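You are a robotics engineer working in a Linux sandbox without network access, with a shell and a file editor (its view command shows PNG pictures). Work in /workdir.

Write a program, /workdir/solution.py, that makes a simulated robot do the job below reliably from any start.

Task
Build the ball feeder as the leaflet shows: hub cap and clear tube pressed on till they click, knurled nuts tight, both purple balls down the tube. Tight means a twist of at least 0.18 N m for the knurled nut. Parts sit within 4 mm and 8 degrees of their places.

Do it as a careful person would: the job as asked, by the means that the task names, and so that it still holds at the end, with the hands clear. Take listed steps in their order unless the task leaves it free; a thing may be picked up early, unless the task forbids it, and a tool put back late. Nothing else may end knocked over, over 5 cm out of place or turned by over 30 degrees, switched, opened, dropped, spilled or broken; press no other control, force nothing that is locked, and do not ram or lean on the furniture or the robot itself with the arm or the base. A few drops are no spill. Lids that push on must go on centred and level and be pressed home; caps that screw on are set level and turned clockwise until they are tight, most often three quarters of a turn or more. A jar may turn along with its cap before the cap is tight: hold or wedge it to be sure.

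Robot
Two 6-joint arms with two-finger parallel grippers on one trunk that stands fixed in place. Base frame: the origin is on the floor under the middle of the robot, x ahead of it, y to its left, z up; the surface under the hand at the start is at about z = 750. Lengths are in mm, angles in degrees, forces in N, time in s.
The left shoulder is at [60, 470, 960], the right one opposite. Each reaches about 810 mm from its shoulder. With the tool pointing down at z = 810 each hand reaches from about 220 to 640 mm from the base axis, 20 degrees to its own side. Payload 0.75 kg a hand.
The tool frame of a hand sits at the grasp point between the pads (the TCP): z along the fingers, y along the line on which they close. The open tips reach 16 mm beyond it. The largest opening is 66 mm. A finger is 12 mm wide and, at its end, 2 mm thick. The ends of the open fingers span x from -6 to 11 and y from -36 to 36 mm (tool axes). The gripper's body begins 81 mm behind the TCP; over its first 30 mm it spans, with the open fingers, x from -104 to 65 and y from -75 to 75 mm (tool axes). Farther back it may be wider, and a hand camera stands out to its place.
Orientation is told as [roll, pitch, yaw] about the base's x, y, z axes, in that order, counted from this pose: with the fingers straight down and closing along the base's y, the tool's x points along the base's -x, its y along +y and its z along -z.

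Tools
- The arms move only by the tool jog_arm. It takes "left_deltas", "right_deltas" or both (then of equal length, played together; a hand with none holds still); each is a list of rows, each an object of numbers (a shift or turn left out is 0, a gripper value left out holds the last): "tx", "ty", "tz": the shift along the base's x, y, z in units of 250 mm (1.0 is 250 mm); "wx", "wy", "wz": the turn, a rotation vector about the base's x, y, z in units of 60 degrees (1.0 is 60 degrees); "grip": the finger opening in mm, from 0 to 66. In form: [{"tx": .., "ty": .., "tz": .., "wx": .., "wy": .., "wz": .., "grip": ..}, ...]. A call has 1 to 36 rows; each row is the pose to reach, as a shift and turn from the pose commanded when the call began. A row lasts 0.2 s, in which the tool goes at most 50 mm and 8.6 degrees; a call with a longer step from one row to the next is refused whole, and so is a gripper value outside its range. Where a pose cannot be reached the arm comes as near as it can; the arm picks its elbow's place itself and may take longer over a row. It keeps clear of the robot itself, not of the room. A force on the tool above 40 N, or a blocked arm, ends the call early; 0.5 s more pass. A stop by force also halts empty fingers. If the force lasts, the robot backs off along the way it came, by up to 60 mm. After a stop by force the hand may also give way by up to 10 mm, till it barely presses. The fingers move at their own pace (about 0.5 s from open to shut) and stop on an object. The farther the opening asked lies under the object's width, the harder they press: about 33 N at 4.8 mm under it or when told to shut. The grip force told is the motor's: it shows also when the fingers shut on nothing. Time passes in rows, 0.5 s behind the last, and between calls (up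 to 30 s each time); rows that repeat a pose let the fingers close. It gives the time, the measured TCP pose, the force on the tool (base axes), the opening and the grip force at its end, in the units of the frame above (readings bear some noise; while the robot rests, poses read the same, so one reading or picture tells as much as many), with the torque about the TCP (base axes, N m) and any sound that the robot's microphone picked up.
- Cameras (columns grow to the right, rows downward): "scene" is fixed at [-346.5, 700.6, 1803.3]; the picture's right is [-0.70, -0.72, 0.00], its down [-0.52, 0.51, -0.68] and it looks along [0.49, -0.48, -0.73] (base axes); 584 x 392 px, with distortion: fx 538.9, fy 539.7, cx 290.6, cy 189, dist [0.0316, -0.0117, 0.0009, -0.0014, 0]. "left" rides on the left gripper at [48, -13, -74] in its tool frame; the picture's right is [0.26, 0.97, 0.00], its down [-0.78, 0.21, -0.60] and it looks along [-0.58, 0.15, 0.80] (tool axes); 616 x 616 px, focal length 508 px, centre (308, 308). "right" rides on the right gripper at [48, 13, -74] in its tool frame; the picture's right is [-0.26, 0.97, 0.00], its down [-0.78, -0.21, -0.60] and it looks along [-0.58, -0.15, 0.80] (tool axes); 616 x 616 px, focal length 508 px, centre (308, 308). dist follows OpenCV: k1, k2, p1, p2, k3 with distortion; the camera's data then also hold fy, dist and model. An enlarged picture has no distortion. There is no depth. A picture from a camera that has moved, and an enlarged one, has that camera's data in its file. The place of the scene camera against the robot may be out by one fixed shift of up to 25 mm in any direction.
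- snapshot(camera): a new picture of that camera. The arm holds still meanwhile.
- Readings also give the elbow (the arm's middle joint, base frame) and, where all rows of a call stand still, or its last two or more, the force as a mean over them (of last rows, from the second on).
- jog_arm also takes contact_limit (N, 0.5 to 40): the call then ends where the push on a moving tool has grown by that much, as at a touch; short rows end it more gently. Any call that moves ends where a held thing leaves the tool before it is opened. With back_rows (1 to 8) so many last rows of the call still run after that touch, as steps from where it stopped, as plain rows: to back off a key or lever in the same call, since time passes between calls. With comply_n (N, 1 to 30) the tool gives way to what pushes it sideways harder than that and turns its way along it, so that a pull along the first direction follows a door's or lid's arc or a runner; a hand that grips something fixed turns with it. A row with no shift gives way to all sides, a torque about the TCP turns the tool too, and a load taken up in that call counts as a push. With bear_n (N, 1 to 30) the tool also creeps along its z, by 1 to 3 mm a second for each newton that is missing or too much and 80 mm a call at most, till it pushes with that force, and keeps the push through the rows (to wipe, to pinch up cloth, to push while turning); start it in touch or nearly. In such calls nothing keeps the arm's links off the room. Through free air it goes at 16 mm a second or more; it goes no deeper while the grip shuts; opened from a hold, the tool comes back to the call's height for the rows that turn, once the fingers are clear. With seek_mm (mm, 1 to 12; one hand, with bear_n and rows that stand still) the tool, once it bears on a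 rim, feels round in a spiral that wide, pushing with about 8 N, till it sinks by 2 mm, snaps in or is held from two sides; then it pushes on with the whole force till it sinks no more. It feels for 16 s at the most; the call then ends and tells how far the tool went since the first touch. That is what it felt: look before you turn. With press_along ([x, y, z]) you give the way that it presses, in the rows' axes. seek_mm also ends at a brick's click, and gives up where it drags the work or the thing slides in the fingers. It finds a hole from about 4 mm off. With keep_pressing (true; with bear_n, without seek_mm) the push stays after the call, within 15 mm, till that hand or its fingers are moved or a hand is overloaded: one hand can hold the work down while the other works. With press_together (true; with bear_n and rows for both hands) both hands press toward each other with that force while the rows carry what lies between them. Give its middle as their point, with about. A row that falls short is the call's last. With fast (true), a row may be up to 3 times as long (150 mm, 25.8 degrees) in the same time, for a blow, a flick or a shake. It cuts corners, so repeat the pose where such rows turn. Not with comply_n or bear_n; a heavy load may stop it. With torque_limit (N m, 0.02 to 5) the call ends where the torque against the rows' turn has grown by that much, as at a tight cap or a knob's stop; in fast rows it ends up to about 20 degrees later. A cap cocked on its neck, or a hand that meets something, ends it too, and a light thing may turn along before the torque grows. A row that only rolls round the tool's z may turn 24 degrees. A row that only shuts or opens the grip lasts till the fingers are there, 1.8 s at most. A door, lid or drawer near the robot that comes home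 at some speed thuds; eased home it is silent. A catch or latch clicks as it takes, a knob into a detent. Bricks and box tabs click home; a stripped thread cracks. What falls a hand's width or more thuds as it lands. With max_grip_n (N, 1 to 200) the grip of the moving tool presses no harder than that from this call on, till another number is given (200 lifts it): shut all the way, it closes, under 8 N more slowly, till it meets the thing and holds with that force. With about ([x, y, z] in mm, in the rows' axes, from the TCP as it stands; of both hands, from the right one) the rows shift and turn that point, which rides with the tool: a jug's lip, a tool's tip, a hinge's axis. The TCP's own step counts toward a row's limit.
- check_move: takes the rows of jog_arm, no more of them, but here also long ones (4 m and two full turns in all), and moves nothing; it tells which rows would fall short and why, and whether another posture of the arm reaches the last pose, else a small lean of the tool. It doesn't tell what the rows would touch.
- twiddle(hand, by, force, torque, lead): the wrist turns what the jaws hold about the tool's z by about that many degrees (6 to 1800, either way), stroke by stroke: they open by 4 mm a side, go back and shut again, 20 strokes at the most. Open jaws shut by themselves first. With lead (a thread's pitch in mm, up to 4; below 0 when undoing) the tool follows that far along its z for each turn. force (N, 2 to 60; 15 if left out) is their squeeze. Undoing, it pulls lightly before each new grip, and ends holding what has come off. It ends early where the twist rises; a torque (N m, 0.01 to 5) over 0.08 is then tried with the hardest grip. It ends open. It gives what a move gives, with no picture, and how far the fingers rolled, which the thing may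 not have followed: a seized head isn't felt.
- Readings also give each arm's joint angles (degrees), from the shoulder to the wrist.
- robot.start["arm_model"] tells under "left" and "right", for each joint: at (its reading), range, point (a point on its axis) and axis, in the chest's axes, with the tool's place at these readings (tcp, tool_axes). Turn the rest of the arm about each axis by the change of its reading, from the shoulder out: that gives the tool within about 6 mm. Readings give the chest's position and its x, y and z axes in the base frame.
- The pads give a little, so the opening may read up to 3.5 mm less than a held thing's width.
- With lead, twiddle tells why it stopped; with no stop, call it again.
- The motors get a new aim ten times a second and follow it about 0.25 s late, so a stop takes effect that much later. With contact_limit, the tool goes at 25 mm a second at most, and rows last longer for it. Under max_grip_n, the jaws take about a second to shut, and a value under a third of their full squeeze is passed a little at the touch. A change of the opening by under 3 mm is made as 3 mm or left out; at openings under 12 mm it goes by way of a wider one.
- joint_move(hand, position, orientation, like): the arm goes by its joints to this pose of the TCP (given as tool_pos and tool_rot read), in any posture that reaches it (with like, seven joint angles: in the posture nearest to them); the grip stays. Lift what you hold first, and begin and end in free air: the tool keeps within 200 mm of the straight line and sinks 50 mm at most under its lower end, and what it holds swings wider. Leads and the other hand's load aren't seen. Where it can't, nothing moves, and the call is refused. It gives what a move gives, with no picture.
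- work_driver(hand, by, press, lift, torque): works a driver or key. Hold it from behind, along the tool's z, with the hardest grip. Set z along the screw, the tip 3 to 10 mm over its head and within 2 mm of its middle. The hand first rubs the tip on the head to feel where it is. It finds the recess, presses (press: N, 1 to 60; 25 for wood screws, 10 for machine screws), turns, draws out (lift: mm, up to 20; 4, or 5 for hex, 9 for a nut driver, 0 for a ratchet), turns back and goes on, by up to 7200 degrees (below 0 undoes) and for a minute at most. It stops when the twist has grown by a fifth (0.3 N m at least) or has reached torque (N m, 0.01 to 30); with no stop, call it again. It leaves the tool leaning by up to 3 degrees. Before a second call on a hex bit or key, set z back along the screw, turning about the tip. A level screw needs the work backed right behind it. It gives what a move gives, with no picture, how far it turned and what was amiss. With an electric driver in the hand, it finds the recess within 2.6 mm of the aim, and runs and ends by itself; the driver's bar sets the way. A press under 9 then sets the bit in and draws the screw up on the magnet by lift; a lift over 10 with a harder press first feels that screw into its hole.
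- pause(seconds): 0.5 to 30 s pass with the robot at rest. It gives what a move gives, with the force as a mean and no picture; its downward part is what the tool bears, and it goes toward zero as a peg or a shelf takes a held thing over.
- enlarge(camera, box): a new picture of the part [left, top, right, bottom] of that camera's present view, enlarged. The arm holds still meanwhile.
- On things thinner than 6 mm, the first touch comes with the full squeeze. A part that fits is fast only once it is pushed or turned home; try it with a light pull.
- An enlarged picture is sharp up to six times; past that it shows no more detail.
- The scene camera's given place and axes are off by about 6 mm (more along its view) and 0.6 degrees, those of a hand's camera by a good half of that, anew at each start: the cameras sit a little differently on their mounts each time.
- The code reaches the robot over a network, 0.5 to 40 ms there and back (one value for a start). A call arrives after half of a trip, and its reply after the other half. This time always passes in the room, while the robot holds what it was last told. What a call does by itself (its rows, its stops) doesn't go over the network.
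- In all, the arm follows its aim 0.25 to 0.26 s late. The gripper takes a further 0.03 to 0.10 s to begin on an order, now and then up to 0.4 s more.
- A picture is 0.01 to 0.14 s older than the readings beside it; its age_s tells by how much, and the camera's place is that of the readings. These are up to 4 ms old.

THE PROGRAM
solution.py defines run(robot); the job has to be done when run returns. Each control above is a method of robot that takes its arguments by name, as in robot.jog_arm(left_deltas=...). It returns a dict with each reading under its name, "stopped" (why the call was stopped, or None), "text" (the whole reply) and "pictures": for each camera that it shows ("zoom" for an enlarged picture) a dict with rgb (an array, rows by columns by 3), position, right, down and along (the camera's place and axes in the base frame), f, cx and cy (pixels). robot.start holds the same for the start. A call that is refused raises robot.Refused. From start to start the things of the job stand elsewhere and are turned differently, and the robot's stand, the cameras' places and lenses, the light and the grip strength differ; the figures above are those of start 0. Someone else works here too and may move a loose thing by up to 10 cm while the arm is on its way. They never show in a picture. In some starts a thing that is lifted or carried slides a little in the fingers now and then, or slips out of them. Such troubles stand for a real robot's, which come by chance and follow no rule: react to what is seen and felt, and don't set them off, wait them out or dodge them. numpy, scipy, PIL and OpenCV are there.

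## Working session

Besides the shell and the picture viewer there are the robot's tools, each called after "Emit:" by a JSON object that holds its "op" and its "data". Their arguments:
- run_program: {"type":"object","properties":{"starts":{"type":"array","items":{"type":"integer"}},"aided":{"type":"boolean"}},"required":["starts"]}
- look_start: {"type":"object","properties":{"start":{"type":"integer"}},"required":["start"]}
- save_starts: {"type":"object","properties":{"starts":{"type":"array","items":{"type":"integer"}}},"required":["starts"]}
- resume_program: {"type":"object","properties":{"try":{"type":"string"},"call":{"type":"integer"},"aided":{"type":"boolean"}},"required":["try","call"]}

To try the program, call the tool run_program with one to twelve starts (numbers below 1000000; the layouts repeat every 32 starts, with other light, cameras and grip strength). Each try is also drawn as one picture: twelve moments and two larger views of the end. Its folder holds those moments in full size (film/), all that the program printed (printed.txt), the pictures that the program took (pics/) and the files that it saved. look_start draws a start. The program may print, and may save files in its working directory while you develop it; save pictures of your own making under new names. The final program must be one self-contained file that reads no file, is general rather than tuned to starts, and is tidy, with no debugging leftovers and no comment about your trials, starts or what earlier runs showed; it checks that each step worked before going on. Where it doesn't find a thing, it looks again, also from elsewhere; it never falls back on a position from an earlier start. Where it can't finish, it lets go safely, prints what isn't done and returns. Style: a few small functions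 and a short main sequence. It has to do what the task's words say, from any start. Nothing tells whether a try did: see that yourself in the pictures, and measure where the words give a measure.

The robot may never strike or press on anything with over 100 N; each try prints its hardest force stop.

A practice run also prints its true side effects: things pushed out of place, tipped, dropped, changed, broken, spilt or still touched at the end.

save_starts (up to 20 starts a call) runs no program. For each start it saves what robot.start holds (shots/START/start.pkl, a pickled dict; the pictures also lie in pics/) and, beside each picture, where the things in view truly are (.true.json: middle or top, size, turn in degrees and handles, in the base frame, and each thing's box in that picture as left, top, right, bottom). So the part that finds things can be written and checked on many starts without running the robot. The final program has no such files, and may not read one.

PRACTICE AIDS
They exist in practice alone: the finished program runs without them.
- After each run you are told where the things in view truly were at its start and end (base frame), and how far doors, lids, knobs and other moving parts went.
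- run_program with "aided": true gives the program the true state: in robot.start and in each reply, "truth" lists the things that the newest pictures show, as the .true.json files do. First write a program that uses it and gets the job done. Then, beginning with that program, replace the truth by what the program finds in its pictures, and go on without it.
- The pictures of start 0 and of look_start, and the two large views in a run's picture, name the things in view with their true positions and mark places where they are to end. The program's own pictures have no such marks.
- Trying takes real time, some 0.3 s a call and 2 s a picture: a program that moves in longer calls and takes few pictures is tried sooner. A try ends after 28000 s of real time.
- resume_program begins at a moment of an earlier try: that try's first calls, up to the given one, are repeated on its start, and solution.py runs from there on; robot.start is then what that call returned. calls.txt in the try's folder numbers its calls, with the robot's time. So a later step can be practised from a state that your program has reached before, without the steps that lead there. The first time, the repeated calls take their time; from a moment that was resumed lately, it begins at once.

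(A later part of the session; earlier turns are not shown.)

Emit:
{"op": "run_program", "data": {"starts": [0,1,2,4,6,7,9,10,11,12,14,15]}}

```text
start 0: the program ran to its end; ended at 74 s after 56 calls; force stops 0; side effects: none; picture: runs/010_start0/film.png
truly, at the start (base frame, mm): servo middle [247.0, 243.0, 795.0], turned 115.0 degrees; ball chute middle [246.0, 1.0, 771.0], turned 82.0 degrees; shelf plate middle [425.0, -160.0, 767.0], turned -90.0 degrees; pocket wheel middle [386.0, 371.0, 772.0], turned 42.0 degrees; tube bridge middle [340.0, -287.0, 771.0], turned -9.0 degrees; purple ball middle [252.0, 109.0, 766.0], turned -154.0 degrees; purple ball middle [226.0, 319.0, 766.0], turned -16.0 degrees; knurled nut middle [258.0, -81.0, 764.0], turned 32.0 degrees; knurled nut middle [371.0, -153.0, 764.0], turned -88.0 degrees; hub cap middle [358.0, -48.0, 764.0], turned -9.0 degrees; clear tube middle [321.0, 200.0, 770.0], turned 77.0 degrees; feeder base middle [390.0, 60.0, 807.0], turned -90.0 degrees; green work board middle [340.0, 60.0, 757.0], turned -90.0 degrees; ball feeder leaflet middle [572.0, 30.0, 883.0], turned -90.0 degrees; craft stick middle [495.0, -350.0, 751.0], turned -78.0 degrees; green ball middle [539.0, -437.0, 769.0], turned 90.0 degrees
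truly, at the end (base frame, mm): servo middle [248.0, 243.0, 795.0], turned 115.0 degrees; ball chute middle [246.0, 1.0, 771.0], turned 82.0 degrees; shelf plate middle [425.0, -160.0, 767.0], turned -90.0 degrees; pocket wheel middle [386.0, 371.0, 772.0], turned 42.0 degrees; tube bridge middle [340.0, -287.0, 771.0], turned -9.0 degrees; purple ball middle [252.0, 109.0, 766.0], turned -154.0 degrees; purple ball middle [226.0, 319.0, 766.0], turned -16.0 degrees; knurled nut middle [258.0, -81.0, 764.0], turned 32.0 degrees; knurled nut middle [371.0, -153.0, 764.0], turned -88.0 degrees; hub cap middle [358.0, -48.0, 764.0], turned -9.0 degrees; clear tube middle [322.0, 203.0, 770.0], turned 84.0 degrees; feeder base middle [395.0, 56.0, 807.0], turned -92.0 degrees; green work board middle [340.0, 60.0, 757.0], turned -90.0 degrees; ball feeder leaflet middle [572.0, 30.0, 883.0], turned -90.0 degrees; green ball middle [539.0, -437.0, 769.0], turned 90.0 degrees; yellow ball middle [532.0, -456.0, 769.0], turned -90.0 degrees
truly, parts that move: ctrl key slides from 0 (shut) to 2 (open) mm: -0 at the start, -0 to -0 on the way, -0 at the end; fn key slides from 0 (shut) to 2 (open) mm: -0 at the start, -0 to -0 on the way, -0 at the end; alt key slides from 0 (shut) to 2 (open) mm: -0 at the start, -0 to -0 on the way, -0 at the end; space key slides from 0 (shut) to 2 (open) mm: -0 at the start, -0 to -0 on the way, -0 at the end; left shift key slides from 0 (shut) to 2 (open) mm: -0 at the start, -0 to -0 on the way, -0 at the end; X key slides from 0 (shut) to 2 (open) mm: -0 at the start, -0 to -0 on the way, -0 at the end

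start 1: the program ran to its end; ended at 73 s after 57 calls; force stops 0; side effects: none; picture: runs/010_start1/film.png
truly, at the start (base frame, mm): servo middle [330.0, -59.0, 795.0], turned -156.0 degrees; ball chute middle [396.0, 142.0, 771.0], turned -2.0 degrees; shelf plate middle [475.0, -310.0, 767.0], turned -90.0 degrees; pocket wheel middle [439.0, 265.0, 770.0], turned -115.0 degrees; tube bridge middle [402.0, -310.0, 774.0], turned -90.0 degrees; purple ball middle [322.0, 200.0, 774.0], turned 165.0 degrees; purple ball middle [439.0, 133.0, 766.0], turned -112.0 degrees; knurled nut middle [270.0, -154.0, 764.0], turned -154.0 degrees; knurled nut middle [308.0, -205.0, 764.0], turned -169.0 degrees; hub cap middle [324.0, -13.0, 764.0], turned -156.0 degrees; clear tube middle [274.0, -287.0, 770.0], turned 67.0 degrees; green work board middle [390.0, -90.0, 757.0], turned -90.0 degrees; feeder base middle [440.0, -90.0, 807.0], turned -90.0 degrees; ball feeder leaflet middle [622.0, -120.0, 883.0], turned -90.0 degrees; craft stick middle [545.0, -500.0, 751.0], turned -78.0 degrees; green ball middle [589.0, -587.0, 769.0], turned 90.0 degrees
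truly, at the end (base frame, mm): servo middle [330.0, -59.0, 795.0], turned -156.0 degrees; ball chute middle [396.0, 142.0, 771.0], turned -2.0 degrees; shelf plate middle [475.0, -310.0, 767.0], turned -90.0 degrees; pocket wheel middle [439.0, 265.0, 770.0], turned -115.0 degrees; tube bridge middle [402.0, -310.0, 774.0], turned -90.0 degrees; purple ball middle [322.0, 200.0, 774.0], turned 165.0 degrees; purple ball middle [439.0, 133.0, 766.0], turned -112.0 degrees; knurled nut middle [270.0, -154.0, 764.0], turned -154.0 degrees; knurled nut middle [308.0, -205.0, 764.0], turned -169.0 degrees; hub cap middle [324.0, -13.0, 764.0], turned -156.0 degrees; feeder base middle [442.0, -88.0, 807.0], turned -91.0 degrees; green work board middle [390.0, -90.0, 757.0], turned -90.0 degrees; ball feeder leaflet middle [622.0, -120.0, 883.0], turned -90.0 degrees; alt key middle [639.0, 356.0, 854.0], slid to -0.0 (shut 0.0, open 2.0); caps key middle [655.0, 412.0, 854.0], slid to -0.0 (shut 0.0, open 2.0); X key middle [663.0, 360.0, 854.0], slid to -0.0 (shut 0.0, open 2.0)
truly, parts that move: space key slides from 0 (shut) to 2 (open) mm: -0 at the start, -0 to -0 on the way, -0 at the end; carrying handle turns from 0 (shut) to 90 (open) degrees: 0 at the start, 0 to 0 on the way, 0 at the end; alt key slides from 0 (shut) to 2 (open) mm: -0 at the start, -0 to -0 on the way, -0 at the end; X key slides from 0 (shut) to 2 (open) mm: -0 at the start, -0 to -0 on the way, -0 at the end; C key slides from 0 (shut) to 2 (open) mm: -0 at the start, -0 to -0 on the way, -0 at the end; V key slides from 0 (shut) to 2 (open) mm: -0 at the start, -0 to -0 on the way, -0 at the end; B key slides from 0 (shut) to 2 (open) mm: -0 at the start, -0 to -0 on the way, -0 at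 the end; caps key slides from 0 (shut) to 2 (open) mm: -0 at the start, -0 to -0 on the way, -0 at the end

start 2: the program ran to its end; ended at 73 s after 56 calls; force stops 0; side effects: none; picture: runs/010_start2/film.png
truly, at the start (base frame, mm): servo middle [424.0, 223.0, 795.0], turned 153.0 degrees; ball chute middle [321.0, 216.0, 771.0], turned 81.0 degrees; shelf plate middle [475.0, -160.0, 767.0], turned -90.0 degrees; pocket wheel middle [431.0, 377.0, 772.0], turned 58.0 degrees; tube bridge middle [359.0, -279.0, 771.0], turned -81.0 degrees; purple ball middle [344.0, 2.0, 766.0], turned -166.0 degrees; knurled nut middle [320.0, 101.0, 764.0], turned 124.0 degrees; knurled nut middle [293.0, -166.0, 764.0], turned 144.0 degrees; hub cap middle [318.0, -108.0, 764.0], turned -128.0 degrees; clear tube middle [408.0, -126.0, 770.0], turned 3.0 degrees; green work board middle [390.0, 60.0, 757.0], turned -90.0 degrees; feeder base middle [440.0, 60.0, 807.0], turned -90.0 degrees; ball feeder leaflet middle [622.0, 30.0, 883.0], turned -90.0 degrees; craft stick middle [545.0, -350.0, 751.0], turned -78.0 degrees; ball dish middle [595.0, -450.0, 768.0], turned -90.0 degrees; blue ball middle [608.0, -445.0, 769.0], turned 90.0 degrees
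truly, at the end (base frame, mm): ball chute middle [321.0, 216.0, 771.0], turned 81.0 degrees; shelf plate middle [475.0, -160.0, 767.0], turned -90.0 degrees; pocket wheel middle [431.0, 377.0, 772.0], turned 58.0 degrees; tube bridge middle [360.0, -279.0, 771.0], turned -81.0 degrees; purple ball middle [285.0, 329.0, 766.0], turned -26.0 degrees; purple ball middle [344.0, 2.0, 766.0], turned -166.0 degrees; knurled nut middle [320.0, 101.0, 764.0], turned 124.0 degrees; knurled nut middle [293.0, -166.0, 764.0], turned 144.0 degrees; hub cap middle [318.0, -108.0, 764.0], turned -128.0 degrees; clear tube middle [412.0, -126.0, 770.0], turned 3.0 degrees; feeder base middle [442.0, 60.0, 807.0], turned -91.0 degrees; green work board middle [390.0, 60.0, 757.0], turned -90.0 degrees; ball feeder leaflet middle [622.0, 30.0, 883.0], turned -90.0 degrees; craft stick middle [545.0, -350.0, 751.0], turned -78.0 degrees; yellow ball middle [582.0, -455.0, 769.0], turned -90.0 degrees; green ball middle [590.0, -437.0, 769.0], turned 90.0 degrees
truly, parts that move: ctrl key slides from 0 (shut) to 2 (open) mm: -0 at the start, -0 to -0 on the way, -0 at the end; fn key slides from 0 (shut) to 2 (open) mm: -0 at the start, -0 to -0 on the way, -0 at the end; alt key slides from 0 (shut) to 2 (open) mm: -0 at the start, -0 to -0 on the way, -0 at the end; space key slides from 0 (shut) to 2 (open) mm: -0 at the start, -0 to -0 on the way, -0 at the end; left shift key slides from 0 (shut) to 2 (open) mm: -0 at the start, -0 to -0 on the way, -0 at the end; Z key slides from 0 (shut) to 2 (open) mm: -0 at the start, -0 to -0 on the way, -0 at the end

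start 4: the program ran to its end; ended at 74 s after 56 calls; force stops 0; side effects: none; picture: runs/010_start4/film.png
truly, at the start (base frame, mm): servo middle [269.0, 164.0, 795.0], turned 79.0 degrees; ball chute middle [416.0, 196.0, 771.0], turned 168.0 degrees; shelf plate middle [475.0, -160.0, 767.0], turned -90.0 degrees; pocket wheel middle [450.0, 410.0, 771.0], turned -41.0 degrees; tube bridge middle [274.0, -110.0, 774.0], turned -85.0 degrees; purple ball middle [300.0, 104.0, 766.0], turned 96.0 degrees; purple ball middle [500.0, 181.0, 766.0], turned 77.0 degrees; knurled nut middle [291.0, 13.0, 764.0], turned -61.0 degrees; knurled nut middle [407.0, -238.0, 764.0], turned 22.0 degrees; hub cap middle [337.0, -189.0, 764.0], turned 70.0 degrees; clear tube middle [383.0, -53.0, 770.0], turned 13.0 degrees; green work board middle [390.0, 60.0, 757.0], turned -90.0 degrees; feeder base middle [440.0, 60.0, 807.0], turned -90.0 degrees; craft stick middle [545.0, -350.0, 751.0], turned -78.0 degrees; ball feeder leaflet middle [622.0, 30.0, 883.0], turned -90.0 degrees; green ball middle [589.0, -437.0, 769.0], turned 90.0 degrees
truly, at the end (base frame, mm): servo middle [269.0, 164.0, 795.0], turned 79.0 degrees; ball chute middle [416.0, 196.0, 771.0], turned 168.0 degrees; shelf plate middle [475.0, -160.0, 767.0], turned -90.0 degrees; pocket wheel middle [450.0, 410.0, 771.0], turned -41.0 degrees; tube bridge middle [274.0, -110.0, 774.0], turned -85.0 degrees; purple ball middle [300.0, 104.0, 766.0], turned 96.0 degrees; purple ball middle [500.0, 181.0, 766.0], turned 77.0 degrees; knurled nut middle [291.0, 13.0, 764.0], turned -61.0 degrees; knurled nut middle [407.0, -238.0, 764.0], turned 22.0 degrees; hub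 cap middle [337.0, -189.0, 764.0], turned 70.0 degrees; clear tube middle [384.0, -50.0, 770.0], turned 72.0 degrees; feeder base middle [443.0, 59.0, 807.0], turned -91.0 degrees; green work board middle [390.0, 60.0, 757.0], turned -90.0 degrees; ball feeder leaflet middle [622.0, 30.0, 883.0], turned -90.0 degrees; craft stick middle [545.0, -350.0, 751.0], turned -78.0 degrees; yellow ball middle [582.0, -456.0, 769.0], turned -90.0 degrees
truly, parts that move: ctrl key slides from 0 (shut) to 2 (open) mm: -0 at the start, -0 to -0 on the way, -0 at the end; fn key slides from 0 (shut) to 2 (open) mm: -0 at the start, -0 to -0 on the way, -0 at the end; alt key slides from 0 (shut) to 2 (open) mm: -0 at the start, -0 to -0 on the way, -0 at the end; space key slides from 0 (shut) to 2 (open) mm: -0 at the start, -0 to -0 on the way, -0 at the end; left shift key slides from 0 (shut) to 2 (open) mm: -0 at the start, -0 to -0 on the way, -0 at the end; Z key slides from 0 (shut) to 2 (open) mm: -0 at the start, -0 to -0 on the way, -0 at the end

start 6: the program ran to its end; ended at 72 s after 56 calls; force stops 0; side effects: none; picture: runs/010_start6/film.png
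truly, at the start (base frame, mm): servo middle [432.0, 282.0, 795.0], turned 169.0 degrees; ball chute middle [423.0, 45.0, 771.0], turned -20.0 degrees; shelf plate middle [575.0, -260.0, 767.0], turned -90.0 degrees; pocket wheel middle [539.0, 183.0, 772.0], turned -161.0 degrees; tube bridge middle [502.0, -260.0, 774.0], turned -90.0 degrees; purple ball middle [399.0, 114.0, 766.0], turned -98.0 degrees; purple ball middle [551.0, 312.0, 759.0], turned -14.0 degrees; knurled nut middle [503.0, 68.0, 764.0], turned -10.0 degrees; knurled nut middle [366.0, -68.0, 764.0], turned 175.0 degrees; hub cap middle [357.0, 1.0, 760.0], turned 100.0 degrees; clear tube middle [451.0, 111.0, 770.0], turned 35.0 degrees; green work board middle [490.0, -40.0, 757.0], turned -90.0 degrees; feeder base middle [540.0, -40.0, 807.0], turned -90.0 degrees; ball feeder leaflet middle [722.0, -70.0, 883.0], turned -90.0 degrees; craft stick middle [645.0, -450.0, 751.0], turned -78.0 degrees
truly, at the end (base frame, mm): servo middle [432.0, 282.0, 795.0], turned 169.0 degrees; ball chute middle [423.0, 45.0, 771.0], turned -20.0 degrees; shelf plate middle [575.0, -260.0, 767.0], turned -90.0 degrees; pocket wheel middle [539.0, 183.0, 772.0], turned -161.0 degrees; tube bridge middle [502.0, -260.0, 774.0], turned -90.0 degrees; purple ball middle [399.0, 114.0, 766.0], turned -98.0 degrees; knurled nut middle [366.0, -68.0, 764.0], turned 175.0 degrees; hub cap middle [357.0, 1.0, 760.0], turned 101.0 degrees; clear tube middle [452.0, 114.0, 770.0], turned 80.0 degrees; feeder base middle [546.0, -43.0, 807.0], turned -92.0 degrees; green work board middle [490.0, -40.0, 757.0], turned -90.0 degrees; ball feeder leaflet middle [722.0, -70.0, 883.0], turned -90.0 degrees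; craft stick middle [645.0, -450.0, 751.0], turned -78.0 degrees; carrying handle middle [777.0, 292.0, 793.0], turned to 0.0 degrees (shut 0.0, open 90.0); right arrow key middle [846.0, 252.0, 854.0], slid to -0.0 (shut 0.0, open 2.0); green ball middle [689.0, -537.0, 769.0], turned 90.0 degrees
truly, parts that move: carrying handle turns from 0 (shut) to 90 (open) degrees: 0 at the start, 0 to 0 on the way, 0 at the end; ctrl key slides from 0 (shut) to 2 (open) mm: -0 at the start, -0 to -0 on the way, -0 at the end; fn key slides from 0 (shut) to 2 (open) mm: -0 at the start, -0 to -0 on the way, -0 at the end; alt key slides from 0 (shut) to 2 (open) mm: -0 at the start, -0 to -0 on the way, -0 at the end; left shift key slides from 0 (shut) to 2 (open) mm: -0 at the start, -0 to -0 on the way, -0 at the end; space key slides from 0 (shut) to 2 (open) mm: -0 at the start, -0 to -0 on the way, -0 at the end; right arrow key slides from 0 (shut) to 2 (open) mm: -0 at the start, -0 to -0 on the way, -0 at the end

start 7: the program ran to its end; ended at 73 s after 57 calls; force stops 0; side effects: none; picture: runs/010_start7/film.png
truly, at the start (base frame, mm): servo middle [370.0, -25.0, 795.0], turned 176.0 degrees; ball chute middle [347.0, -310.0, 771.0], turned -76.0 degrees; shelf plate middle [425.0, -360.0, 767.0], turned -90.0 degrees; pocket wheel middle [423.0, 183.0, 772.0], turned 162.0 degrees; tube bridge middle [343.0, -475.0, 771.0], turned 104.0 degrees; purple ball middle [300.0, -171.0, 766.0], turned 10.0 degrees; purple ball middle [240.0, 163.0, 766.0], turned -117.0 degrees; knurled nut middle [216.0, -439.0, 764.0], turned 43.0 degrees; knurled nut middle [343.0, -260.0, 764.0], turned -168.0 degrees; hub cap middle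 [261.0, -456.0, 764.0], turned 94.0 degrees; clear tube middle [267.0, -24.0, 770.0], turned -28.0 degrees; green work board middle [340.0, -140.0, 757.0], turned -90.0 degrees; feeder base middle [390.0, -140.0, 807.0], turned -90.0 degrees; ball feeder leaflet middle [572.0, -170.0, 883.0], turned -90.0 degrees; craft stick middle [495.0, -550.0, 751.0], turned -78.0 degrees; yellow ball middle [532.0, -656.0, 769.0], turned -90.0 degrees
truly, at the end (base frame, mm): servo middle [370.0, -24.0, 795.0], turned 176.0 degrees; ball chute middle [347.0, -310.0, 771.0], turned -76.0 degrees; pocket wheel middle [423.0, 183.0, 772.0], turned 162.0 degrees; purple ball middle [300.0, -171.0, 766.0], turned 10.0 degrees; purple ball middle [240.0, 163.0, 766.0], turned -117.0 degrees; knurled nut middle [216.0, -439.0, 764.0], turned 43.0 degrees; knurled nut middle [343.0, -260.0, 764.0], turned -168.0 degrees; hub cap middle [261.0, -456.0, 764.0], turned 94.0 degrees; clear tube middle [268.0, -27.0, 770.0], turned -84.0 degrees; feeder base middle [392.0, -138.0, 807.0], turned -91.0 degrees; green work board middle [340.0, -140.0, 757.0], turned -90.0 degrees; ball feeder leaflet middle [572.0, -170.0, 883.0], turned -90.0 degrees; ctrl key middle [565.0, 340.0, 854.0], slid to -0.0 (shut 0.0, open 2.0); fn key middle [577.0, 323.0, 854.0], slid to -0.0 (shut 0.0, open 2.0); left shift key middle [588.0, 346.0, 854.0], slid to -0.0 (shut 0.0, open 2.0); caps key middle [604.0, 362.0, 854.0], slid to -0.0 (shut 0.0, open 2.0)
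truly, parts that move: fn key slides from 0 (shut) to 2 (open) mm: -0 at the start, -0 to -0 on the way, -0 at the end; carrying handle turns from 0 (shut) to 90 (open) degrees: 0 at the start, 0 to 0 on the way, 0 at the end; ctrl key slides from 0 (shut) to 2 (open) mm: -0 at the start, -0 to -0 on the way, -0 at the end; alt key slides from 0 (shut) to 2 (open) mm: -0 at the start, -0 to -0 on the way, -0 at the end; space key slides from 0 (shut) to 2 (open) mm: -0 at the start, -0 to -0 on the way, -0 at the end; left shift key slides from 0 (shut) to 2 (open) mm: -0 at the start, -0 to -0 on the way, -0 at the end; caps key slides from 0 (shut) to 2 (open) mm: -0 at the start, -0 to -0 on the way, -0 at the end

start 9: the program ran to its end; ended at 74 s after 56 calls; force stops 0; side effects: none; picture: runs/010_start9/film.png
truly, at the start (base frame, mm): servo middle [425.0, 238.0, 795.0], turned -105.0 degrees; ball chute middle [347.0, 194.0, 771.0], turned -163.0 degrees; shelf plate middle [425.0, -160.0, 767.0], turned -90.0 degrees; pocket wheel middle [350.0, 415.0, 770.0], turned 14.0 degrees; tube bridge middle [343.0, -173.0, 774.0], turned -101.0 degrees; purple ball middle [293.0, 150.0, 766.0], turned 43.0 degrees; purple ball middle [294.0, 87.0, 766.0], turned 90.0 degrees; knurled nut middle [229.0, -73.0, 764.0], turned -84.0 degrees; knurled nut middle [276.0, -98.0, 764.0], turned -89.0 degrees; hub cap middle [256.0, 145.0, 764.0], turned 104.0 degrees; clear tube middle [276.0, 254.0, 770.0], turned 51.0 degrees; feeder base middle [390.0, 60.0, 807.0], turned -90.0 degrees; green work board middle [340.0, 60.0, 757.0], turned -90.0 degrees; ball feeder leaflet middle [572.0, 30.0, 883.0], turned -90.0 degrees; craft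 stick middle [495.0, -350.0, 751.0], turned -78.0 degrees
truly, at the end (base frame, mm): servo middle [425.0, 237.0, 795.0], turned -105.0 degrees; ball chute middle [347.0, 194.0, 771.0], turned -163.0 degrees; shelf plate middle [425.0, -160.0, 767.0], turned -90.0 degrees; pocket wheel middle [350.0, 414.0, 770.0], turned 14.0 degrees; tube bridge middle [343.0, -173.0, 774.0], turned -101.0 degrees; purple ball middle [293.0, 150.0, 766.0], turned 43.0 degrees; purple ball middle [294.0, 87.0, 766.0], turned 90.0 degrees; knurled nut middle [229.0, -73.0, 764.0], turned -84.0 degrees; knurled nut middle [276.0, -98.0, 764.0], turned -89.0 degrees; hub cap middle [256.0, 145.0, 764.0], turned 104.0 degrees; clear tube middle [276.0, 256.0, 770.0], turned 89.0 degrees; feeder base middle [392.0, 59.0, 807.0], turned -91.0 degrees; green work board middle [340.0, 60.0, 757.0], turned -90.0 degrees; ball feeder leaflet middle [572.0, 30.0, 883.0], turned -90.0 degrees; green ball middle [539.0, -437.0, 769.0], turned 90.0 degrees; yellow ball middle [532.0, -456.0, 769.0], turned -90.0 degrees
truly, parts that move: space key slides from 0 (shut) to 2 (open) mm: -0 at the start, -0 to -0 on the way, -0 at the end; left shift key slides from 0 (shut) to 2 (open) mm: -0 at the start, -0 to -0 on the way, -0 at the end; Z key slides from 0 (shut) to 2 (open) mm: -0 at the start, -0 to -0 on the way, -0 at the end; alt key slides from 0 (shut) to 2 (open) mm: -0 at the start, -0 to -0 on the way, -0 at the end; X key slides from 0 (shut) to 2 (open) mm: -0 at the start, -0 to -0 on the way, -0 at the end; C key slides from 0 (shut) to 2 (open) mm: -0 at the start, -0 to -0 on the way, -0 at the end

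start 10: the program ran to its end; ended at 72 s after 57 calls; force stops 0; side effects: none; picture: runs/010_start10/film.png
truly, at the start (base frame, mm): servo middle [572.0, 57.0, 795.0], turned -5.0 degrees; ball chute middle [469.0, 91.0, 771.0], turned -133.0 degrees; shelf plate middle [575.0, -310.0, 767.0], turned -90.0 degrees; pocket wheel middle [566.0, 210.0, 772.0], turned -20.0 degrees; tube bridge middle [477.0, -264.0, 774.0], turned -48.0 degrees; purple ball middle [385.0, 205.0, 766.0], turned -95.0 degrees; purple ball middle [484.0, 157.0, 766.0], turned 162.0 degrees; knurled nut middle [371.0, -362.0, 764.0], turned 160.0 degrees; knurled nut middle [463.0, -422.0, 764.0], turned -4.0 degrees; hub cap middle [398.0, 268.0, 759.0], turned -6.0 degrees; clear tube middle [379.0, -115.0, 770.0], turned 2.0 degrees; green work board middle [490.0, -90.0, 757.0], turned -90.0 degrees; feeder base middle [540.0, -90.0, 807.0], turned -90.0 degrees; craft stick middle [645.0, -500.0, 751.0], turned -78.0 degrees; green ball middle [690.0, -587.0, 769.0], turned 90.0 degrees; ball feeder leaflet middle [722.0, -120.0, 883.0], turned -90.0 degrees
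truly, at the end (base frame, mm): servo middle [572.0, 57.0, 795.0], turned -5.0 degrees; ball chute middle [469.0, 91.0, 771.0], turned -134.0 degrees; shelf plate middle [575.0, -310.0, 767.0], turned -90.0 degrees; pocket wheel middle [566.0, 210.0, 772.0], turned -20.0 degrees; tube bridge middle [477.0, -264.0, 774.0], turned -48.0 degrees; purple ball middle [385.0, 205.0, 766.0], turned -95.0 degrees; purple ball middle [484.0, 157.0, 766.0], turned 162.0 degrees; knurled nut middle [463.0, -422.0, 764.0], turned -4.0 degrees; hub cap middle [398.0, 268.0, 759.0], turned -6.0 degrees; clear tube middle [376.0, -114.0, 770.0], turned 169.0 degrees; feeder base middle [542.0, -89.0, 807.0], turned -91.0 degrees; green work board middle [490.0, -90.0, 757.0], turned -90.0 degrees; ball feeder leaflet middle [722.0, -120.0, 883.0], turned -90.0 degrees; alt key middle [739.0, 356.0, 854.0], slid to -0.0 (shut 0.0, open 2.0); wooden ball middle [874.0, 8.0, 778.0], turned -90.0 degrees; X key middle [763.0, 360.0, 854.0], slid to -0.0 (shut 0.0, open 2.0)
truly, parts that move: carrying handle turns from 0 (shut) to 90 (open) degrees: 0 at the start, 0 to 0 on the way, 0 at the end; down arrow key slides from 0 (shut) to 2 (open) mm: -0 at the start, -0 to -0 on the way, -0 at the end; fn key slides from 0 (shut) to 2 (open) mm: -0 at the start, -0 to -0 on the way, -0 at the end; alt key slides from 0 (shut) to 2 (open) mm: -0 at the start, -0 to -0 on the way, -0 at the end; space key slides from 0 (shut) to 2 (open) mm: -0 at the start, -0 to -0 on the way, -0 at the end; X key slides from 0 (shut) to 2 (open) mm: -0 at the start, -0 to -0 on the way, -0 at the end; C key slides from 0 (shut) to 2 (open) mm: -0 at the start, -0 to -0 on the way, -0 at the end; V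 key slides from 0 (shut) to 2 (open) mm: -0 at the start, -0 to -0 on the way, -0 at the end

start 11: the program ran to its end; ended at 74 s after 56 calls; force stops 0; side effects: none; picture: runs/010_start11/film.png
truly, at the start (base frame, mm): servo middle [223.0, 285.0, 795.0], turned -91.0 degrees; ball chute middle [255.0, 165.0, 771.0], turned 152.0 degrees; shelf plate middle [425.0, -210.0, 767.0], turned -90.0 degrees; pocket wheel middle [385.0, 326.0, 772.0], turned -137.0 degrees; tube bridge middle [303.0, -191.0, 774.0], turned -176.0 degrees; purple ball middle [268.0, 329.0, 766.0], turned 101.0 degrees; purple ball middle [434.0, 133.0, 766.0], turned -176.0 degrees; knurled nut middle [277.0, -291.0, 764.0], turned -180.0 degrees; knurled nut middle [368.0, -313.0, 764.0], turned 78.0 degrees; hub cap middle [384.0, 135.0, 764.0], turned -14.0 degrees; clear tube middle [230.0, -315.0, 770.0], turned -20.0 degrees; feeder base middle [390.0, 10.0, 807.0], turned -90.0 degrees; green work board middle [340.0, 10.0, 757.0], turned -90.0 degrees; ball feeder leaflet middle [572.0, -20.0, 883.0], turned -90.0 degrees; craft stick middle [495.0, -400.0, 751.0], turned -78.0 degrees
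truly, at the end (base frame, mm): servo middle [224.0, 285.0, 795.0], turned -91.0 degrees; ball chute middle [255.0, 165.0, 771.0], turned 152.0 degrees; shelf plate middle [425.0, -210.0, 767.0], turned -90.0 degrees; pocket wheel middle [385.0, 326.0, 772.0], turned -137.0 degrees; tube bridge middle [303.0, -191.0, 774.0], turned -176.0 degrees; purple ball middle [268.0, 329.0, 766.0], turned 101.0 degrees; knurled nut middle [277.0, -291.0, 764.0], turned -180.0 degrees; knurled nut middle [368.0, -313.0, 764.0], turned 78.0 degrees; hub cap middle [384.0, 135.0, 764.0], turned -14.0 degrees; clear tube middle [233.0, -317.0, 770.0], turned -23.0 degrees; feeder base middle [394.0, 7.0, 807.0], turned -91.0 degrees; green work board middle [340.0, 10.0, 757.0], turned -90.0 degrees; ball feeder leaflet middle [572.0, -20.0, 883.0], turned -90.0 degrees; craft stick middle [495.0, -400.0, 751.0], turned -78.0 degrees; green ball middle [539.0, -487.0, 769.0], turned 90.0 degrees; yellow ball middle [532.0, -506.0, 769.0], turned -90.0 degrees
truly, parts that move: ctrl key slides from 0 (shut) to 2 (open) mm: -0 at the start, -0 to -0 on the way, -0 at the end; fn key slides from 0 (shut) to 2 (open) mm: -0 at the start, -0 to -0 on the way, -0 at the end; alt key slides from 0 (shut) to 2 (open) mm: -0 at the start, -0 to -0 on the way, -0 at the end; space key slides from 0 (shut) to 2 (open) mm: -0 at the start, -0 to -0 on the way, -0 at the end; left shift key slides from 0 (shut) to 2 (open) mm: -0 at the start, -0 to -0 on the way, -0 at the end; Z key slides from 0 (shut) to 2 (open) mm: -0 at the start, -0 to -0 on the way, -0 at the end; carrying handle turns from 0 (shut) to 90 (open) degrees: 0 at the start, 0 to 0 on the way, 0 at the end

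start 12: the program ran to its end; ended at 75 s after 56 calls; force stops 0; side effects: none; picture: runs/010_start12/film.png
truly, at the start (base frame, mm): servo middle [359.0, 348.0, 760.0], turned -14.0 degrees; ball chute middle [254.0, 126.0, 771.0], turned 179.0 degrees; shelf plate middle [425.0, -260.0, 767.0], turned -90.0 degrees; pocket wheel middle [390.0, 220.0, 772.0], turned -78.0 degrees; tube bridge middle [352.0, -260.0, 774.0], turned -90.0 degrees; purple ball middle [427.0, 311.0, 759.0], turned -32.0 degrees; purple ball middle [421.0, 119.0, 766.0], turned 135.0 degrees; knurled nut middle [222.0, -151.0, 764.0], turned 163.0 degrees; knurled nut middle [221.0, -69.0, 764.0], turned -119.0 degrees; hub cap middle [368.0, 89.0, 764.0], turned 152.0 degrees; clear tube middle [297.0, 28.0, 770.0], turned 24.0 degrees; feeder base middle [390.0, -40.0, 807.0], turned -90.0 degrees; green work board middle [340.0, -40.0, 757.0], turned -90.0 degrees; ball feeder leaflet middle [572.0, -70.0, 883.0], turned -90.0 degrees; left arrow key middle [661.0, 303.0, 854.0], slid to -0.0 (shut 0.0, open 2.0); up arrow key middle [673.0, 286.0, 854.0], slid to -0.0 (shut 0.0, open 2.0)
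truly, at the end (base frame, mm): servo middle [359.0, 348.0, 760.0], turned -14.0 degrees; ball chute middle [254.0, 126.0, 771.0], turned 179.0 degrees; shelf plate middle [425.0, -260.0, 767.0], turned -90.0 degrees; tube bridge middle [352.0, -260.0, 774.0], turned -90.0 degrees; purple ball middle [427.0, 311.0, 759.0], turned -32.0 degrees; knurled nut middle [222.0, -151.0, 764.0], turned 163.0 degrees; knurled nut middle [221.0, -69.0, 764.0], turned -119.0 degrees; clear tube middle [300.0, 29.0, 770.0], turned 32.0 degrees; feeder base middle [391.0, -41.0, 807.0], turned -90.0 degrees; green work board middle [340.0, -40.0, 757.0], turned -90.0 degrees; ball feeder leaflet middle [572.0, -70.0, 883.0], turned -90.0 degrees; craft stick middle [495.0, -450.0, 751.0], turned -78.0 degrees; green ball middle [539.0, -537.0, 769.0], turned 90.0 degrees; yellow ball middle [532.0, -556.0, 769.0], turned -90.0 degrees; blue ball middle [558.0, -545.0, 769.0], turned 90.0 degrees; ball dish middle [545.0, -550.0, 768.0], turned -90.0 degrees
truly, parts that move: left arrow key slides from 0 (shut) to 2 (open) mm: -0 at the start, -0 to -0 on the way, -0 at the end; up arrow key slides from 0 (shut) to 2 (open) mm: -0 at the start, -0 to -0 on the way, -0 at the end; ctrl key slides from 0 (shut) to 2 (open) mm: -0 at the start, -0 to -0 on the way, -0 at the end; fn key slides from 0 (shut) to 2 (open) mm: -0 at the start, -0 to -0 on the way, -0 at the end; alt key slides from 0 (shut) to 2 (open) mm: -0 at the start, -0 to -0 on the way, -0 at the end; space key slides from 0 (shut) to 2 (open) mm: -0 at the start, -0 to -0 on the way, -0 at the end; left shift key slides from 0 (shut) to 2 (open) mm: -0 at the start, -0 to -0 on the way, -0 at the end; Z key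 slides from 0 (shut) to 2 (open) mm: -0 at the start, -0 to -0 on the way, -0 at the end

start 14: the program ran to its end; ended at 74 s after 56 calls; force stops 0; side effects: none; picture: runs/010_start14/film.png
truly, at the start (base frame, mm): servo middle [370.0, 130.0, 795.0], turned 29.0 degrees; ball chute middle [248.0, 115.0, 771.0], turned -22.0 degrees; shelf plate middle [425.0, -210.0, 767.0], turned -90.0 degrees; pocket wheel middle [365.0, 289.0, 772.0], turned 28.0 degrees; tube bridge middle [352.0, -210.0, 774.0], turned -90.0 degrees; purple ball middle [273.0, 12.0, 766.0], turned -46.0 degrees; purple ball middle [241.0, 228.0, 766.0], turned -108.0 degrees; knurled nut middle [252.0, -132.0, 764.0], turned -127.0 degrees; knurled nut middle [237.0, -193.0, 764.0], turned -79.0 degrees; hub cap middle [227.0, 364.0, 759.0], turned 170.0 degrees; clear tube middle [416.0, -317.0, 770.0], turned -9.0 degrees; feeder base middle [390.0, 10.0, 807.0], turned -90.0 degrees; green work board middle [340.0, 10.0, 757.0], turned -90.0 degrees; craft stick middle [495.0, -400.0, 751.0], turned -78.0 degrees; ball feeder leaflet middle [572.0, -20.0, 883.0], turned -90.0 degrees; green ball middle [539.0, -487.0, 769.0], turned 90.0 degrees
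truly, at the end (base frame, mm): servo middle [371.0, 130.0, 795.0], turned 29.0 degrees; ball chute middle [248.0, 115.0, 771.0], turned -22.0 degrees; shelf plate middle [425.0, -210.0, 767.0], turned -90.0 degrees; pocket wheel middle [365.0, 289.0, 772.0], turned 28.0 degrees; tube bridge middle [352.0, -210.0, 774.0], turned -90.0 degrees; purple ball middle [273.0, 12.0, 766.0], turned -46.0 degrees; purple ball middle [241.0, 228.0, 766.0], turned -108.0 degrees; knurled nut middle [252.0, -132.0, 764.0], turned -127.0 degrees; knurled nut middle [237.0, -193.0, 764.0], turned -79.0 degrees; hub cap middle [227.0, 364.0, 759.0], turned 170.0 degrees; clear tube middle [416.0, -317.0, 770.0], turned -9.0 degrees; feeder base middle [391.0, 10.0, 807.0], turned -90.0 degrees; green work board middle [340.0, 10.0, 757.0], turned -90.0 degrees; ball feeder leaflet middle [572.0, -20.0, 883.0], turned -90.0 degrees; craft stick middle [495.0, -400.0, 751.0], turned -78.0 degrees; green ball middle [539.0, -487.0, 769.0], turned 90.0 degrees
truly, parts that move: ctrl key slides from 0 (shut) to 2 (open) mm: -0 at the start, -0 to -0 on the way, -0 at the end; fn key slides from 0 (shut) to 2 (open) mm: -0 at the start, -0 to -0 on the way, -0 at the end; alt key slides from 0 (shut) to 2 (open) mm: -0 at the start, -0 to -0 on the way, -0 at the end; space key slides from 0 (shut) to 2 (open) mm: -0 at the start, -0 to -0 on the way, -0 at the end; left shift key slides from 0 (shut) to 2 (open) mm: -0 at the start, -0 to -0 on the way, -0 at the end; Z key slides from 0 (shut) to 2 (open) mm: -0 at the start, -0 to -0 on the way, -0 at the end

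start 15: the program ran to its end; ended at 73 s after 57 calls; force stops 0; side effects: none; picture: runs/010_start15/film.png
truly, at the start (base frame, mm): servo middle [393.0, 46.0, 795.0], turned 26.0 degrees; ball chute middle [283.0, 20.0, 771.0], turned 91.0 degrees; shelf plate middle [425.0, -360.0, 767.0], turned -90.0 degrees; pocket wheel middle [415.0, 139.0, 772.0], turned -111.0 degrees; tube bridge middle [257.0, -222.0, 774.0], turned -87.0 degrees; purple ball middle [274.0, 199.0, 766.0], turned 73.0 degrees; knurled nut middle [275.0, -107.0, 764.0], turned -122.0 degrees; knurled nut middle [376.0, -257.0, 764.0], turned -65.0 degrees; hub cap middle [216.0, -48.0, 764.0], turned -28.0 degrees; clear tube middle [256.0, -419.0, 770.0], turned 13.0 degrees; green work board middle [340.0, -140.0, 757.0], turned -90.0 degrees; feeder base middle [390.0, -140.0, 807.0], turned -90.0 degrees; ball feeder leaflet middle [572.0, -170.0, 883.0], turned -90.0 degrees; craft stick middle [495.0, -550.0, 751.0], turned -78.0 degrees
truly, at the end (base frame, mm): servo middle [393.0, 46.0, 795.0], turned 26.0 degrees; ball chute middle [283.0, 20.0, 771.0], turned 91.0 degrees; shelf plate middle [425.0, -360.0, 767.0], turned -90.0 degrees; pocket wheel middle [415.0, 139.0, 772.0], turned -111.0 degrees; tube bridge middle [257.0, -222.0, 774.0], turned -87.0 degrees; purple ball middle [223.0, 337.0, 759.0], turned -12.0 degrees; purple ball middle [274.0, 199.0, 766.0], turned 73.0 degrees; knurled nut middle [275.0, -107.0, 764.0], turned -123.0 degrees; knurled nut middle [376.0, -257.0, 764.0], turned -65.0 degrees; hub cap middle [216.0, -48.0, 764.0], turned -28.0 degrees; clear tube middle [258.0, -421.0, 770.0], turned -54.0 degrees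; feeder base middle [392.0, -138.0, 807.0], turned -91.0 degrees; green work board middle [340.0, -140.0, 757.0], turned -90.0 degrees; ball feeder leaflet middle [572.0, -170.0, 883.0], turned -90.0 degrees; ctrl key middle [565.0, 340.0, 854.0], slid to -0.0 (shut 0.0, open 2.0); fn key middle [577.0, 323.0, 854.0], slid to -0.0 (shut 0.0, open 2.0)
truly, parts that move: carrying handle turns from 0 (shut) to 90 (open) degrees: 0 at the start, 0 to 0 on the way, 0 at the end; ctrl key slides from 0 (shut) to 2 (open) mm: -0 at the start, -0 to -0 on the way, -0 at the end; fn key slides from 0 (shut) to 2 (open) mm: -0 at the start, -0 to -0 on the way, -0 at the end; alt key slides from 0 (shut) to 2 (open) mm: -0 at the start, -0 to -0 on the way, -0 at the end; left shift key slides from 0 (shut) to 2 (open) mm: -0 at the start, -0 to -0 on the way, -0 at the end; space key slides from 0 (shut) to 2 (open) mm: -0 at the start, -0 to -0 on the way, -0 at the end; Z key slides from 0 (shut) to 2 (open) mm: -0 at the start, -0 to -0 on the way, -0 at the end; X key slides from 0 (shut) to 2 (open) mm: -0 at the start, -0 to -0 on the way, -0 at the end
```

```bash
cd /workdir; cat runs/010_start0/log.txt; cat runs/010_start6/log.txt
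```

```text
   7   10.2 left views 3 fixes 3 mount [-1.7  -0.03 -2.33]
  17   22.4 [  -0.18   -0.22    0.23    0.66    1.59    0.52   -1.83   -0.05   -2.35    0.13   -0.03    0.01 -323.38  408.97  203.11    0.01    0.09   -0.  ]
  17   22.4    res [ 1.27 -1.05  0.03  0.13  0.16  0.04] [ 0.86 -0.86 -0.8   1.12  0.77  1.03]
  17   22.4    res [-0.37 -0.26  0.23  0.02 -0.07 -0.02] [-0.16 -0.71  1.24  0.43 -0.7  -0.51]
  17   22.4    res [-0.35  0.22 -0.28 -0.02 -0.06 -0.01] [-0.62  0.35 -0.98  0.02 -0.98 -0.35]
  17   22.4    res [ 0.09  0.16  0.1  -0.03  0.03 -0.02] [-0.41  0.21  0.49 -0.69  0.39 -0.73]
  17   22.4    res [-0.12 -0.91 -0.33  0.19 -0.05  0.06] [ 0.65  0.91 -0.75  1.23 -0.43  1.41]
  17   22.4    res [-0.07 -0.    0.05  0.01 -0.   -0.02] [-0.24  0.13  0.3   0.29 -0.07 -0.47]
  17   22.4    res [-0.23  0.35 -0.02 -0.13 -0.05 -0.02] [ 0.09 -1.82  0.61 -0.44 -0.12 -0.27]
  17   22.4    res [ 0.07  0.81 -0.31 -0.14  0.01  0.01] [ 0.01  0.14  0.   -0.47  0.13  0.13]
  24   32.5 right views 3 fixes 3 mount [-0.58 -0.55 -1.04]
  34   44.6 [  -1.3    -0.32   -0.05    3.54    0.45   -2.58   -2.35   -1.27   -0.7     0.19   -0.17   -0.04 -328.52 -533.09  198.01    0.23    0.33   -0.01]
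  34   44.6    res [ 0.22 -0.16 -0.19 -0.05  0.05 -0.03] [-0.34 -1.83 -1.47 -0.14  0.18 -0.67]
  34   44.6    res [-0.62 -2.3  -0.38 -0.   -0.07 -0.01] [ -2.61 -12.5   -1.61   0.18  -0.91  -0.25]
  34   44.6    res [ 0.14  1.03  0.08 -0.08  0.08  0.  ] [-1.23  3.42 -0.09 -1.48  0.86  0.  ]
  34   44.6    res [ 0.27 -0.12  0.1  -0.05  0.    0.01] [ 1.26 -1.34  0.26 -1.32 -0.    0.18]
  34   44.6    res [-0.24 -0.62 -0.15  0.13 -0.    0.03] [-1.05  0.49 -0.5   1.1   0.03  0.66]
  34   44.6    res [0.61 0.19 0.21 0.06 0.01 0.04] [2.38 1.99 1.35 0.93 0.07 1.1 ]
  34   44.6    res [ 0.88  2.03  0.28 -0.27  0.02 -0.04] [ 3.25  1.94  0.72 -1.24  0.09 -0.64]
  34   44.6    res [-0.41  1.14  0.47 -0.2  -0.06 -0.04] [-0.12  0.17  0.22 -0.7   0.12 -0.63]
  36   49.3 hover [-3.82  2.03  1.74 -0.17 -0.14  0.28] F [ 0.89 -0.82  2.4 ] a [-51.59  15.38 118.6   -1.09  14.21  -0.13]
  38   50.5 30 [-0.5   0.4  -1.1  -0.13  0.17  0.27] F [ 0.65 -0.63  1.4 ] a [-51.82  20.43 118.82   0.31   9.13  -1.68]
  39   51.6 8 [ 0.8  -0.99  0.38 -0.09 -0.23 -0.12] F [ 0.61 -0.35  1.3 ] a [-51.94  23.69 119.11   0.13   5.19  -1.27]
  40   53.0 cycle [ 0.09  0.74 -0.29  0.26 -0.13  0.2 ] F [ 1.03 -0.3   0.9 ] a [-51.93  23.72 119.21   3.92   5.17  -5.11]
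  41   54.3 cycle [-1.69 -0.41 -0.47  0.19  0.27 -0.24] F [ 0.09 -0.7   1.7 ] a [-51.95  23.57 119.34   1.54   5.59  -2.43]
  42   55.6 cycle [-1.27  1.08 -1.65  0.15  0.37  0.34] F [0.  0.  1.7] a [-51.86  23.82 119.18   3.18   5.61  -4.5 ]
  43   55.6 free tool seen - model [-0.1  -0.55 -0.1  -0.13 -0.24 -0.25]
  44   57.8 bear 4 [ 0.09  1.02  2.7   0.05 -0.13  0.27] F [-1.7  -0.07  5.4 ] a [-51.79  24.51 119.24   2.49   4.34  -3.75]
  45   57.8 pressed tool seen - model [-0.11 -0.43 -0.28 -0.08 -0.24 -0.2 ]
  46   61.4 bear 12 [ 2.02  1.53  2.46  0.2  -0.64  0.35] F [-5.9   1.05 13.2 ] a [-51.81  24.74 119.15   4.74   3.72  -6.01]
  47   61.4 pressed tool seen - model [-0.44 -0.85 -0.3  -0.15 -0.27 -0.27]
  48   66.0 bear 25 [ 7.4   2.62  2.63  0.16 -2.14  0.41] F [-13.83  -0.51  27.7 ] a [-51.63  25.25 118.95   5.97   1.91  -7.15]
  49   66.0 pressed tool seen - model [-1.09 -2.14 -0.21 -0.2  -0.24 -0.34]
  50   68.2 bear, no keep [ 7.4   2.05  2.65  0.17 -1.94  0.42] F [-7.    1.27 18.3 ] a [-51.73  25.26 118.81   6.39   2.24  -7.66]
  51   69.3 up [ -6.6   -1.97 -13.71  -0.2    2.07  -0.15] F [ 3.2   0.04 -3.5 ] a [-52.05  21.82 119.07  -0.5    9.41  -0.77]
  52   70.4 up [ 0.37 -0.43 -0.42 -0.01 -0.03 -0.46] F [ 0.53 -0.29 -2.9 ] a [-51.81  20.42 118.75  -1.11   9.03   0.41]
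  53   71.6 side [-5.86 -0.34 -3.18  0.05  0.58  0.29] F [-2.24  0.22  1.9 ] a [-51.04  24.41 116.21  -0.83   8.18   0.2 ]
  54   72.8 push [12.8   6.72  0.58 -0.33  0.37 -0.84] F [-14.39  -2.86   6.8 ] a [-49.57  26.21 111.74  -8.31  10.79   9.56]
  56   74.3 base [ 1.72 -1.35  0.74 -0.64 -0.46 -0.53]
  56   74.3 cpu 3.013274631
   7    9.0 left views 3 fixes 2 mount [-0.12 -1.08 -2.12]
  17   19.8 [  -1.87    0.1    -1.23    4.48   -0.51    2.13   -0.21   -2.02   -2.1     0.22   -0.26    0.03 -486.01  508.44  200.5     0.03    0.16   -0.02]
  17   19.8    res [-0.9   1.26 -0.35 -0.11 -0.17 -0.03] [ 0.49  1.48  0.74 -0.64 -1.2  -0.55]
  17   19.8    res [-0.41  0.04 -0.2  -0.09 -0.05  0.  ] [-0.91 -1.64 -0.28 -1.23 -0.36  0.06]
  17   19.8    res [-0.32 -0.05 -0.61 -0.05 -0.08 -0.07] [ 0.3  -1.78 -1.37 -0.36 -1.07 -1.8 ]
  17   19.8    res [-0.98  0.34 -0.12 -0.06 -0.11 -0.01] [-1.86 -0.06  0.36 -0.59 -0.97 -0.16]
  17   19.8    res [ 0.12  0.16 -0.46  0.02 -0.09 -0.04] [ 2.8   0.91 -0.93  0.56 -1.01 -0.93]
  17   19.8    res [-1.    1.15  0.52 -0.19  0.08 -0.16] [-6.24 -0.6   1.15  0.06  0.99 -2.83]
  17   19.8    res [-0.18  1.61 -0.5  -0.28 -0.03  0.03] [ 0.13  0.26  0.54 -1.4   0.08  0.44]
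  24   30.0 right views 3 fixes 3 mount [ 1.55  1.89 -2.3 ]
  34   41.9 [  -0.24   -0.14    0.03    0.57    0.88   -0.78    2.27    1.67   -1.69   -0.34    0.04    0.   -477.65 -429.84  197.48    0.01   -0.14   -0.  ]
  34   41.9    res [-0.41 -0.79 -0.74  0.02 -0.05  0.04] [-0.32 -1.97 -2.19  0.11 -0.63  0.94]
  34   41.9    res [-1.09 -0.52  0.51 -0.05 -0.12  0.03] [-2.95 -3.78  2.47 -0.88 -1.96  0.76]
  34   41.9    res [ 0.32  0.01  0.7  -0.05  0.12 -0.03] [-1.15 -1.03  2.35 -0.79  1.63 -0.67]
  34   41.9    res [ 0.07  0.59  0.4  -0.01  0.05  0.04] [-0.68  2.74  1.6  -0.63  0.48  1.34]
  34   41.9    res [ 0.03  0.32  0.15 -0.07  0.02 -0.02] [-0.45 -0.29  0.54 -0.76  0.2  -0.46]
  34   41.9    res [ 0.44  0.66 -0.29  0.03 -0.    0.01] [ 2.37  3.72 -1.32  0.51 -0.    0.29]
  34   41.9    res [ 0.99  1.18  0.22 -0.24  0.1  -0.06] [ 2.04 -1.   -0.15 -0.62  0.45 -1.02]
  34   41.9    res [ 0.3   0.59  0.28 -0.11  0.07 -0.07] [-0.13 -0.19  0.04 -0.02  0.6  -0.97]
  36   46.8 hover [-5.76 -4.33 -8.71  0.34  0.15 -0.01] F [-3.91  0.84  1.1 ] a [-44.8   44.82  68.09  -3.41  38.76  -3.26]
  38   48.0 30 [0.05 3.94 0.02 0.05 0.12 0.23] F [-5.94 -0.11  1.4 ] a [-44.01  48.4   65.46  -4.34  37.63  -2.03]
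  39   49.1 8 [ 0.03  1.33  1.95  0.08 -0.19  0.08] F [1.9  0.25 2.4 ] a [-44.26  50.24  66.14  -4.2   34.8   -2.23]
  40   50.4 cycle [-1.54 -0.25 -0.94 -0.06  0.41 -0.04] F [-1.36  1.03  1.4 ] a [-44.37  50.48  66.06  -4.43  35.23  -2.1 ]
  41   51.8 cycle [ 1.69 -0.16  1.24  0.02 -0.49 -0.08] F [0.77 0.37 0.6 ] a [-44.37  50.53  65.84  -4.34  34.51  -2.09]
  42   53.1 cycle [-0.84 -0.22 -1.04  0.04  0.42 -0.18] F [-0.71 -0.01  0.5 ] a [-44.37  50.64  65.75  -4.4   35.4   -1.96]
  43   53.1 free tool seen - model [-0.28  0.03  0.37 -0.    0.1   0.08]
  44   55.2 bear 4 [ 0.8  -0.21  4.51  0.08 -0.27 -0.25] F [-4.52 -0.37  7.6 ] a [-44.37  50.93  65.95  -4.41  34.21  -1.85]
  45   55.2 pressed tool seen - model [-0.38 -0.18  0.46  0.01  0.11  0.12]
  46   58.8 bear 12 [ 3.37 -0.18  4.35  0.05 -0.98 -0.25] F [-5.22 -0.81 11.9 ] a [-44.35  51.17  65.76  -4.48  33.45  -1.8 ]
  47   58.8 pressed tool seen - model [-0.46 -0.2   0.51  0.    0.06  0.08]
  48   63.4 bear 25 [14.62 -0.39  4.12 -0.04 -3.99 -0.36] F [-13.5   -0.19  26.7 ] a [-44.32  52.29  64.76  -4.83  30.32  -1.43]
  49   63.4 pressed tool seen - model [-1.05 -0.36  0.35  0.02  0.03  0.06]
  50   65.5 bear, no keep [14.62 -0.53  4.22 -0.04 -3.99 -0.36] F [-4.39  0.34 20.  ] a [-44.34  52.28  64.76  -4.81  30.33  -1.45]
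  51   66.7 up [-11.17  -0.18 -25.61  -0.01   3.12   0.07] F [ 7.08 -0.29  3.8 ] a [-44.39  50.03  66.58  -4.24  37.87  -2.35]
  52   67.8 up [ -4.24  -0.36 -13.34  -0.2    1.59   0.1 ] F [ 3.32 -0.01 -3.  ] a [-44.36  49.49  65.57  -4.52  37.89  -2.2 ]
  53   69.1 side [-2.29  1.06  1.64  0.13  0.18 -0.34] F [-6.42 -0.9   0.5 ] a [-43.76  52.95  59.17  -4.88  39.43  -0.87]
  54   70.2 push [13.16  2.78  3.39 -0.36  0.17 -0.47] F [-15.73  -1.93   4.3 ] a [-43.44  56.75  51.23  -5.81  43.58  -0.06]
  56   71.7 base [ 1.06 -0.99  0.84 -0.6  -0.66  0.09]
  56   71.7 cpu 2.924093817
```

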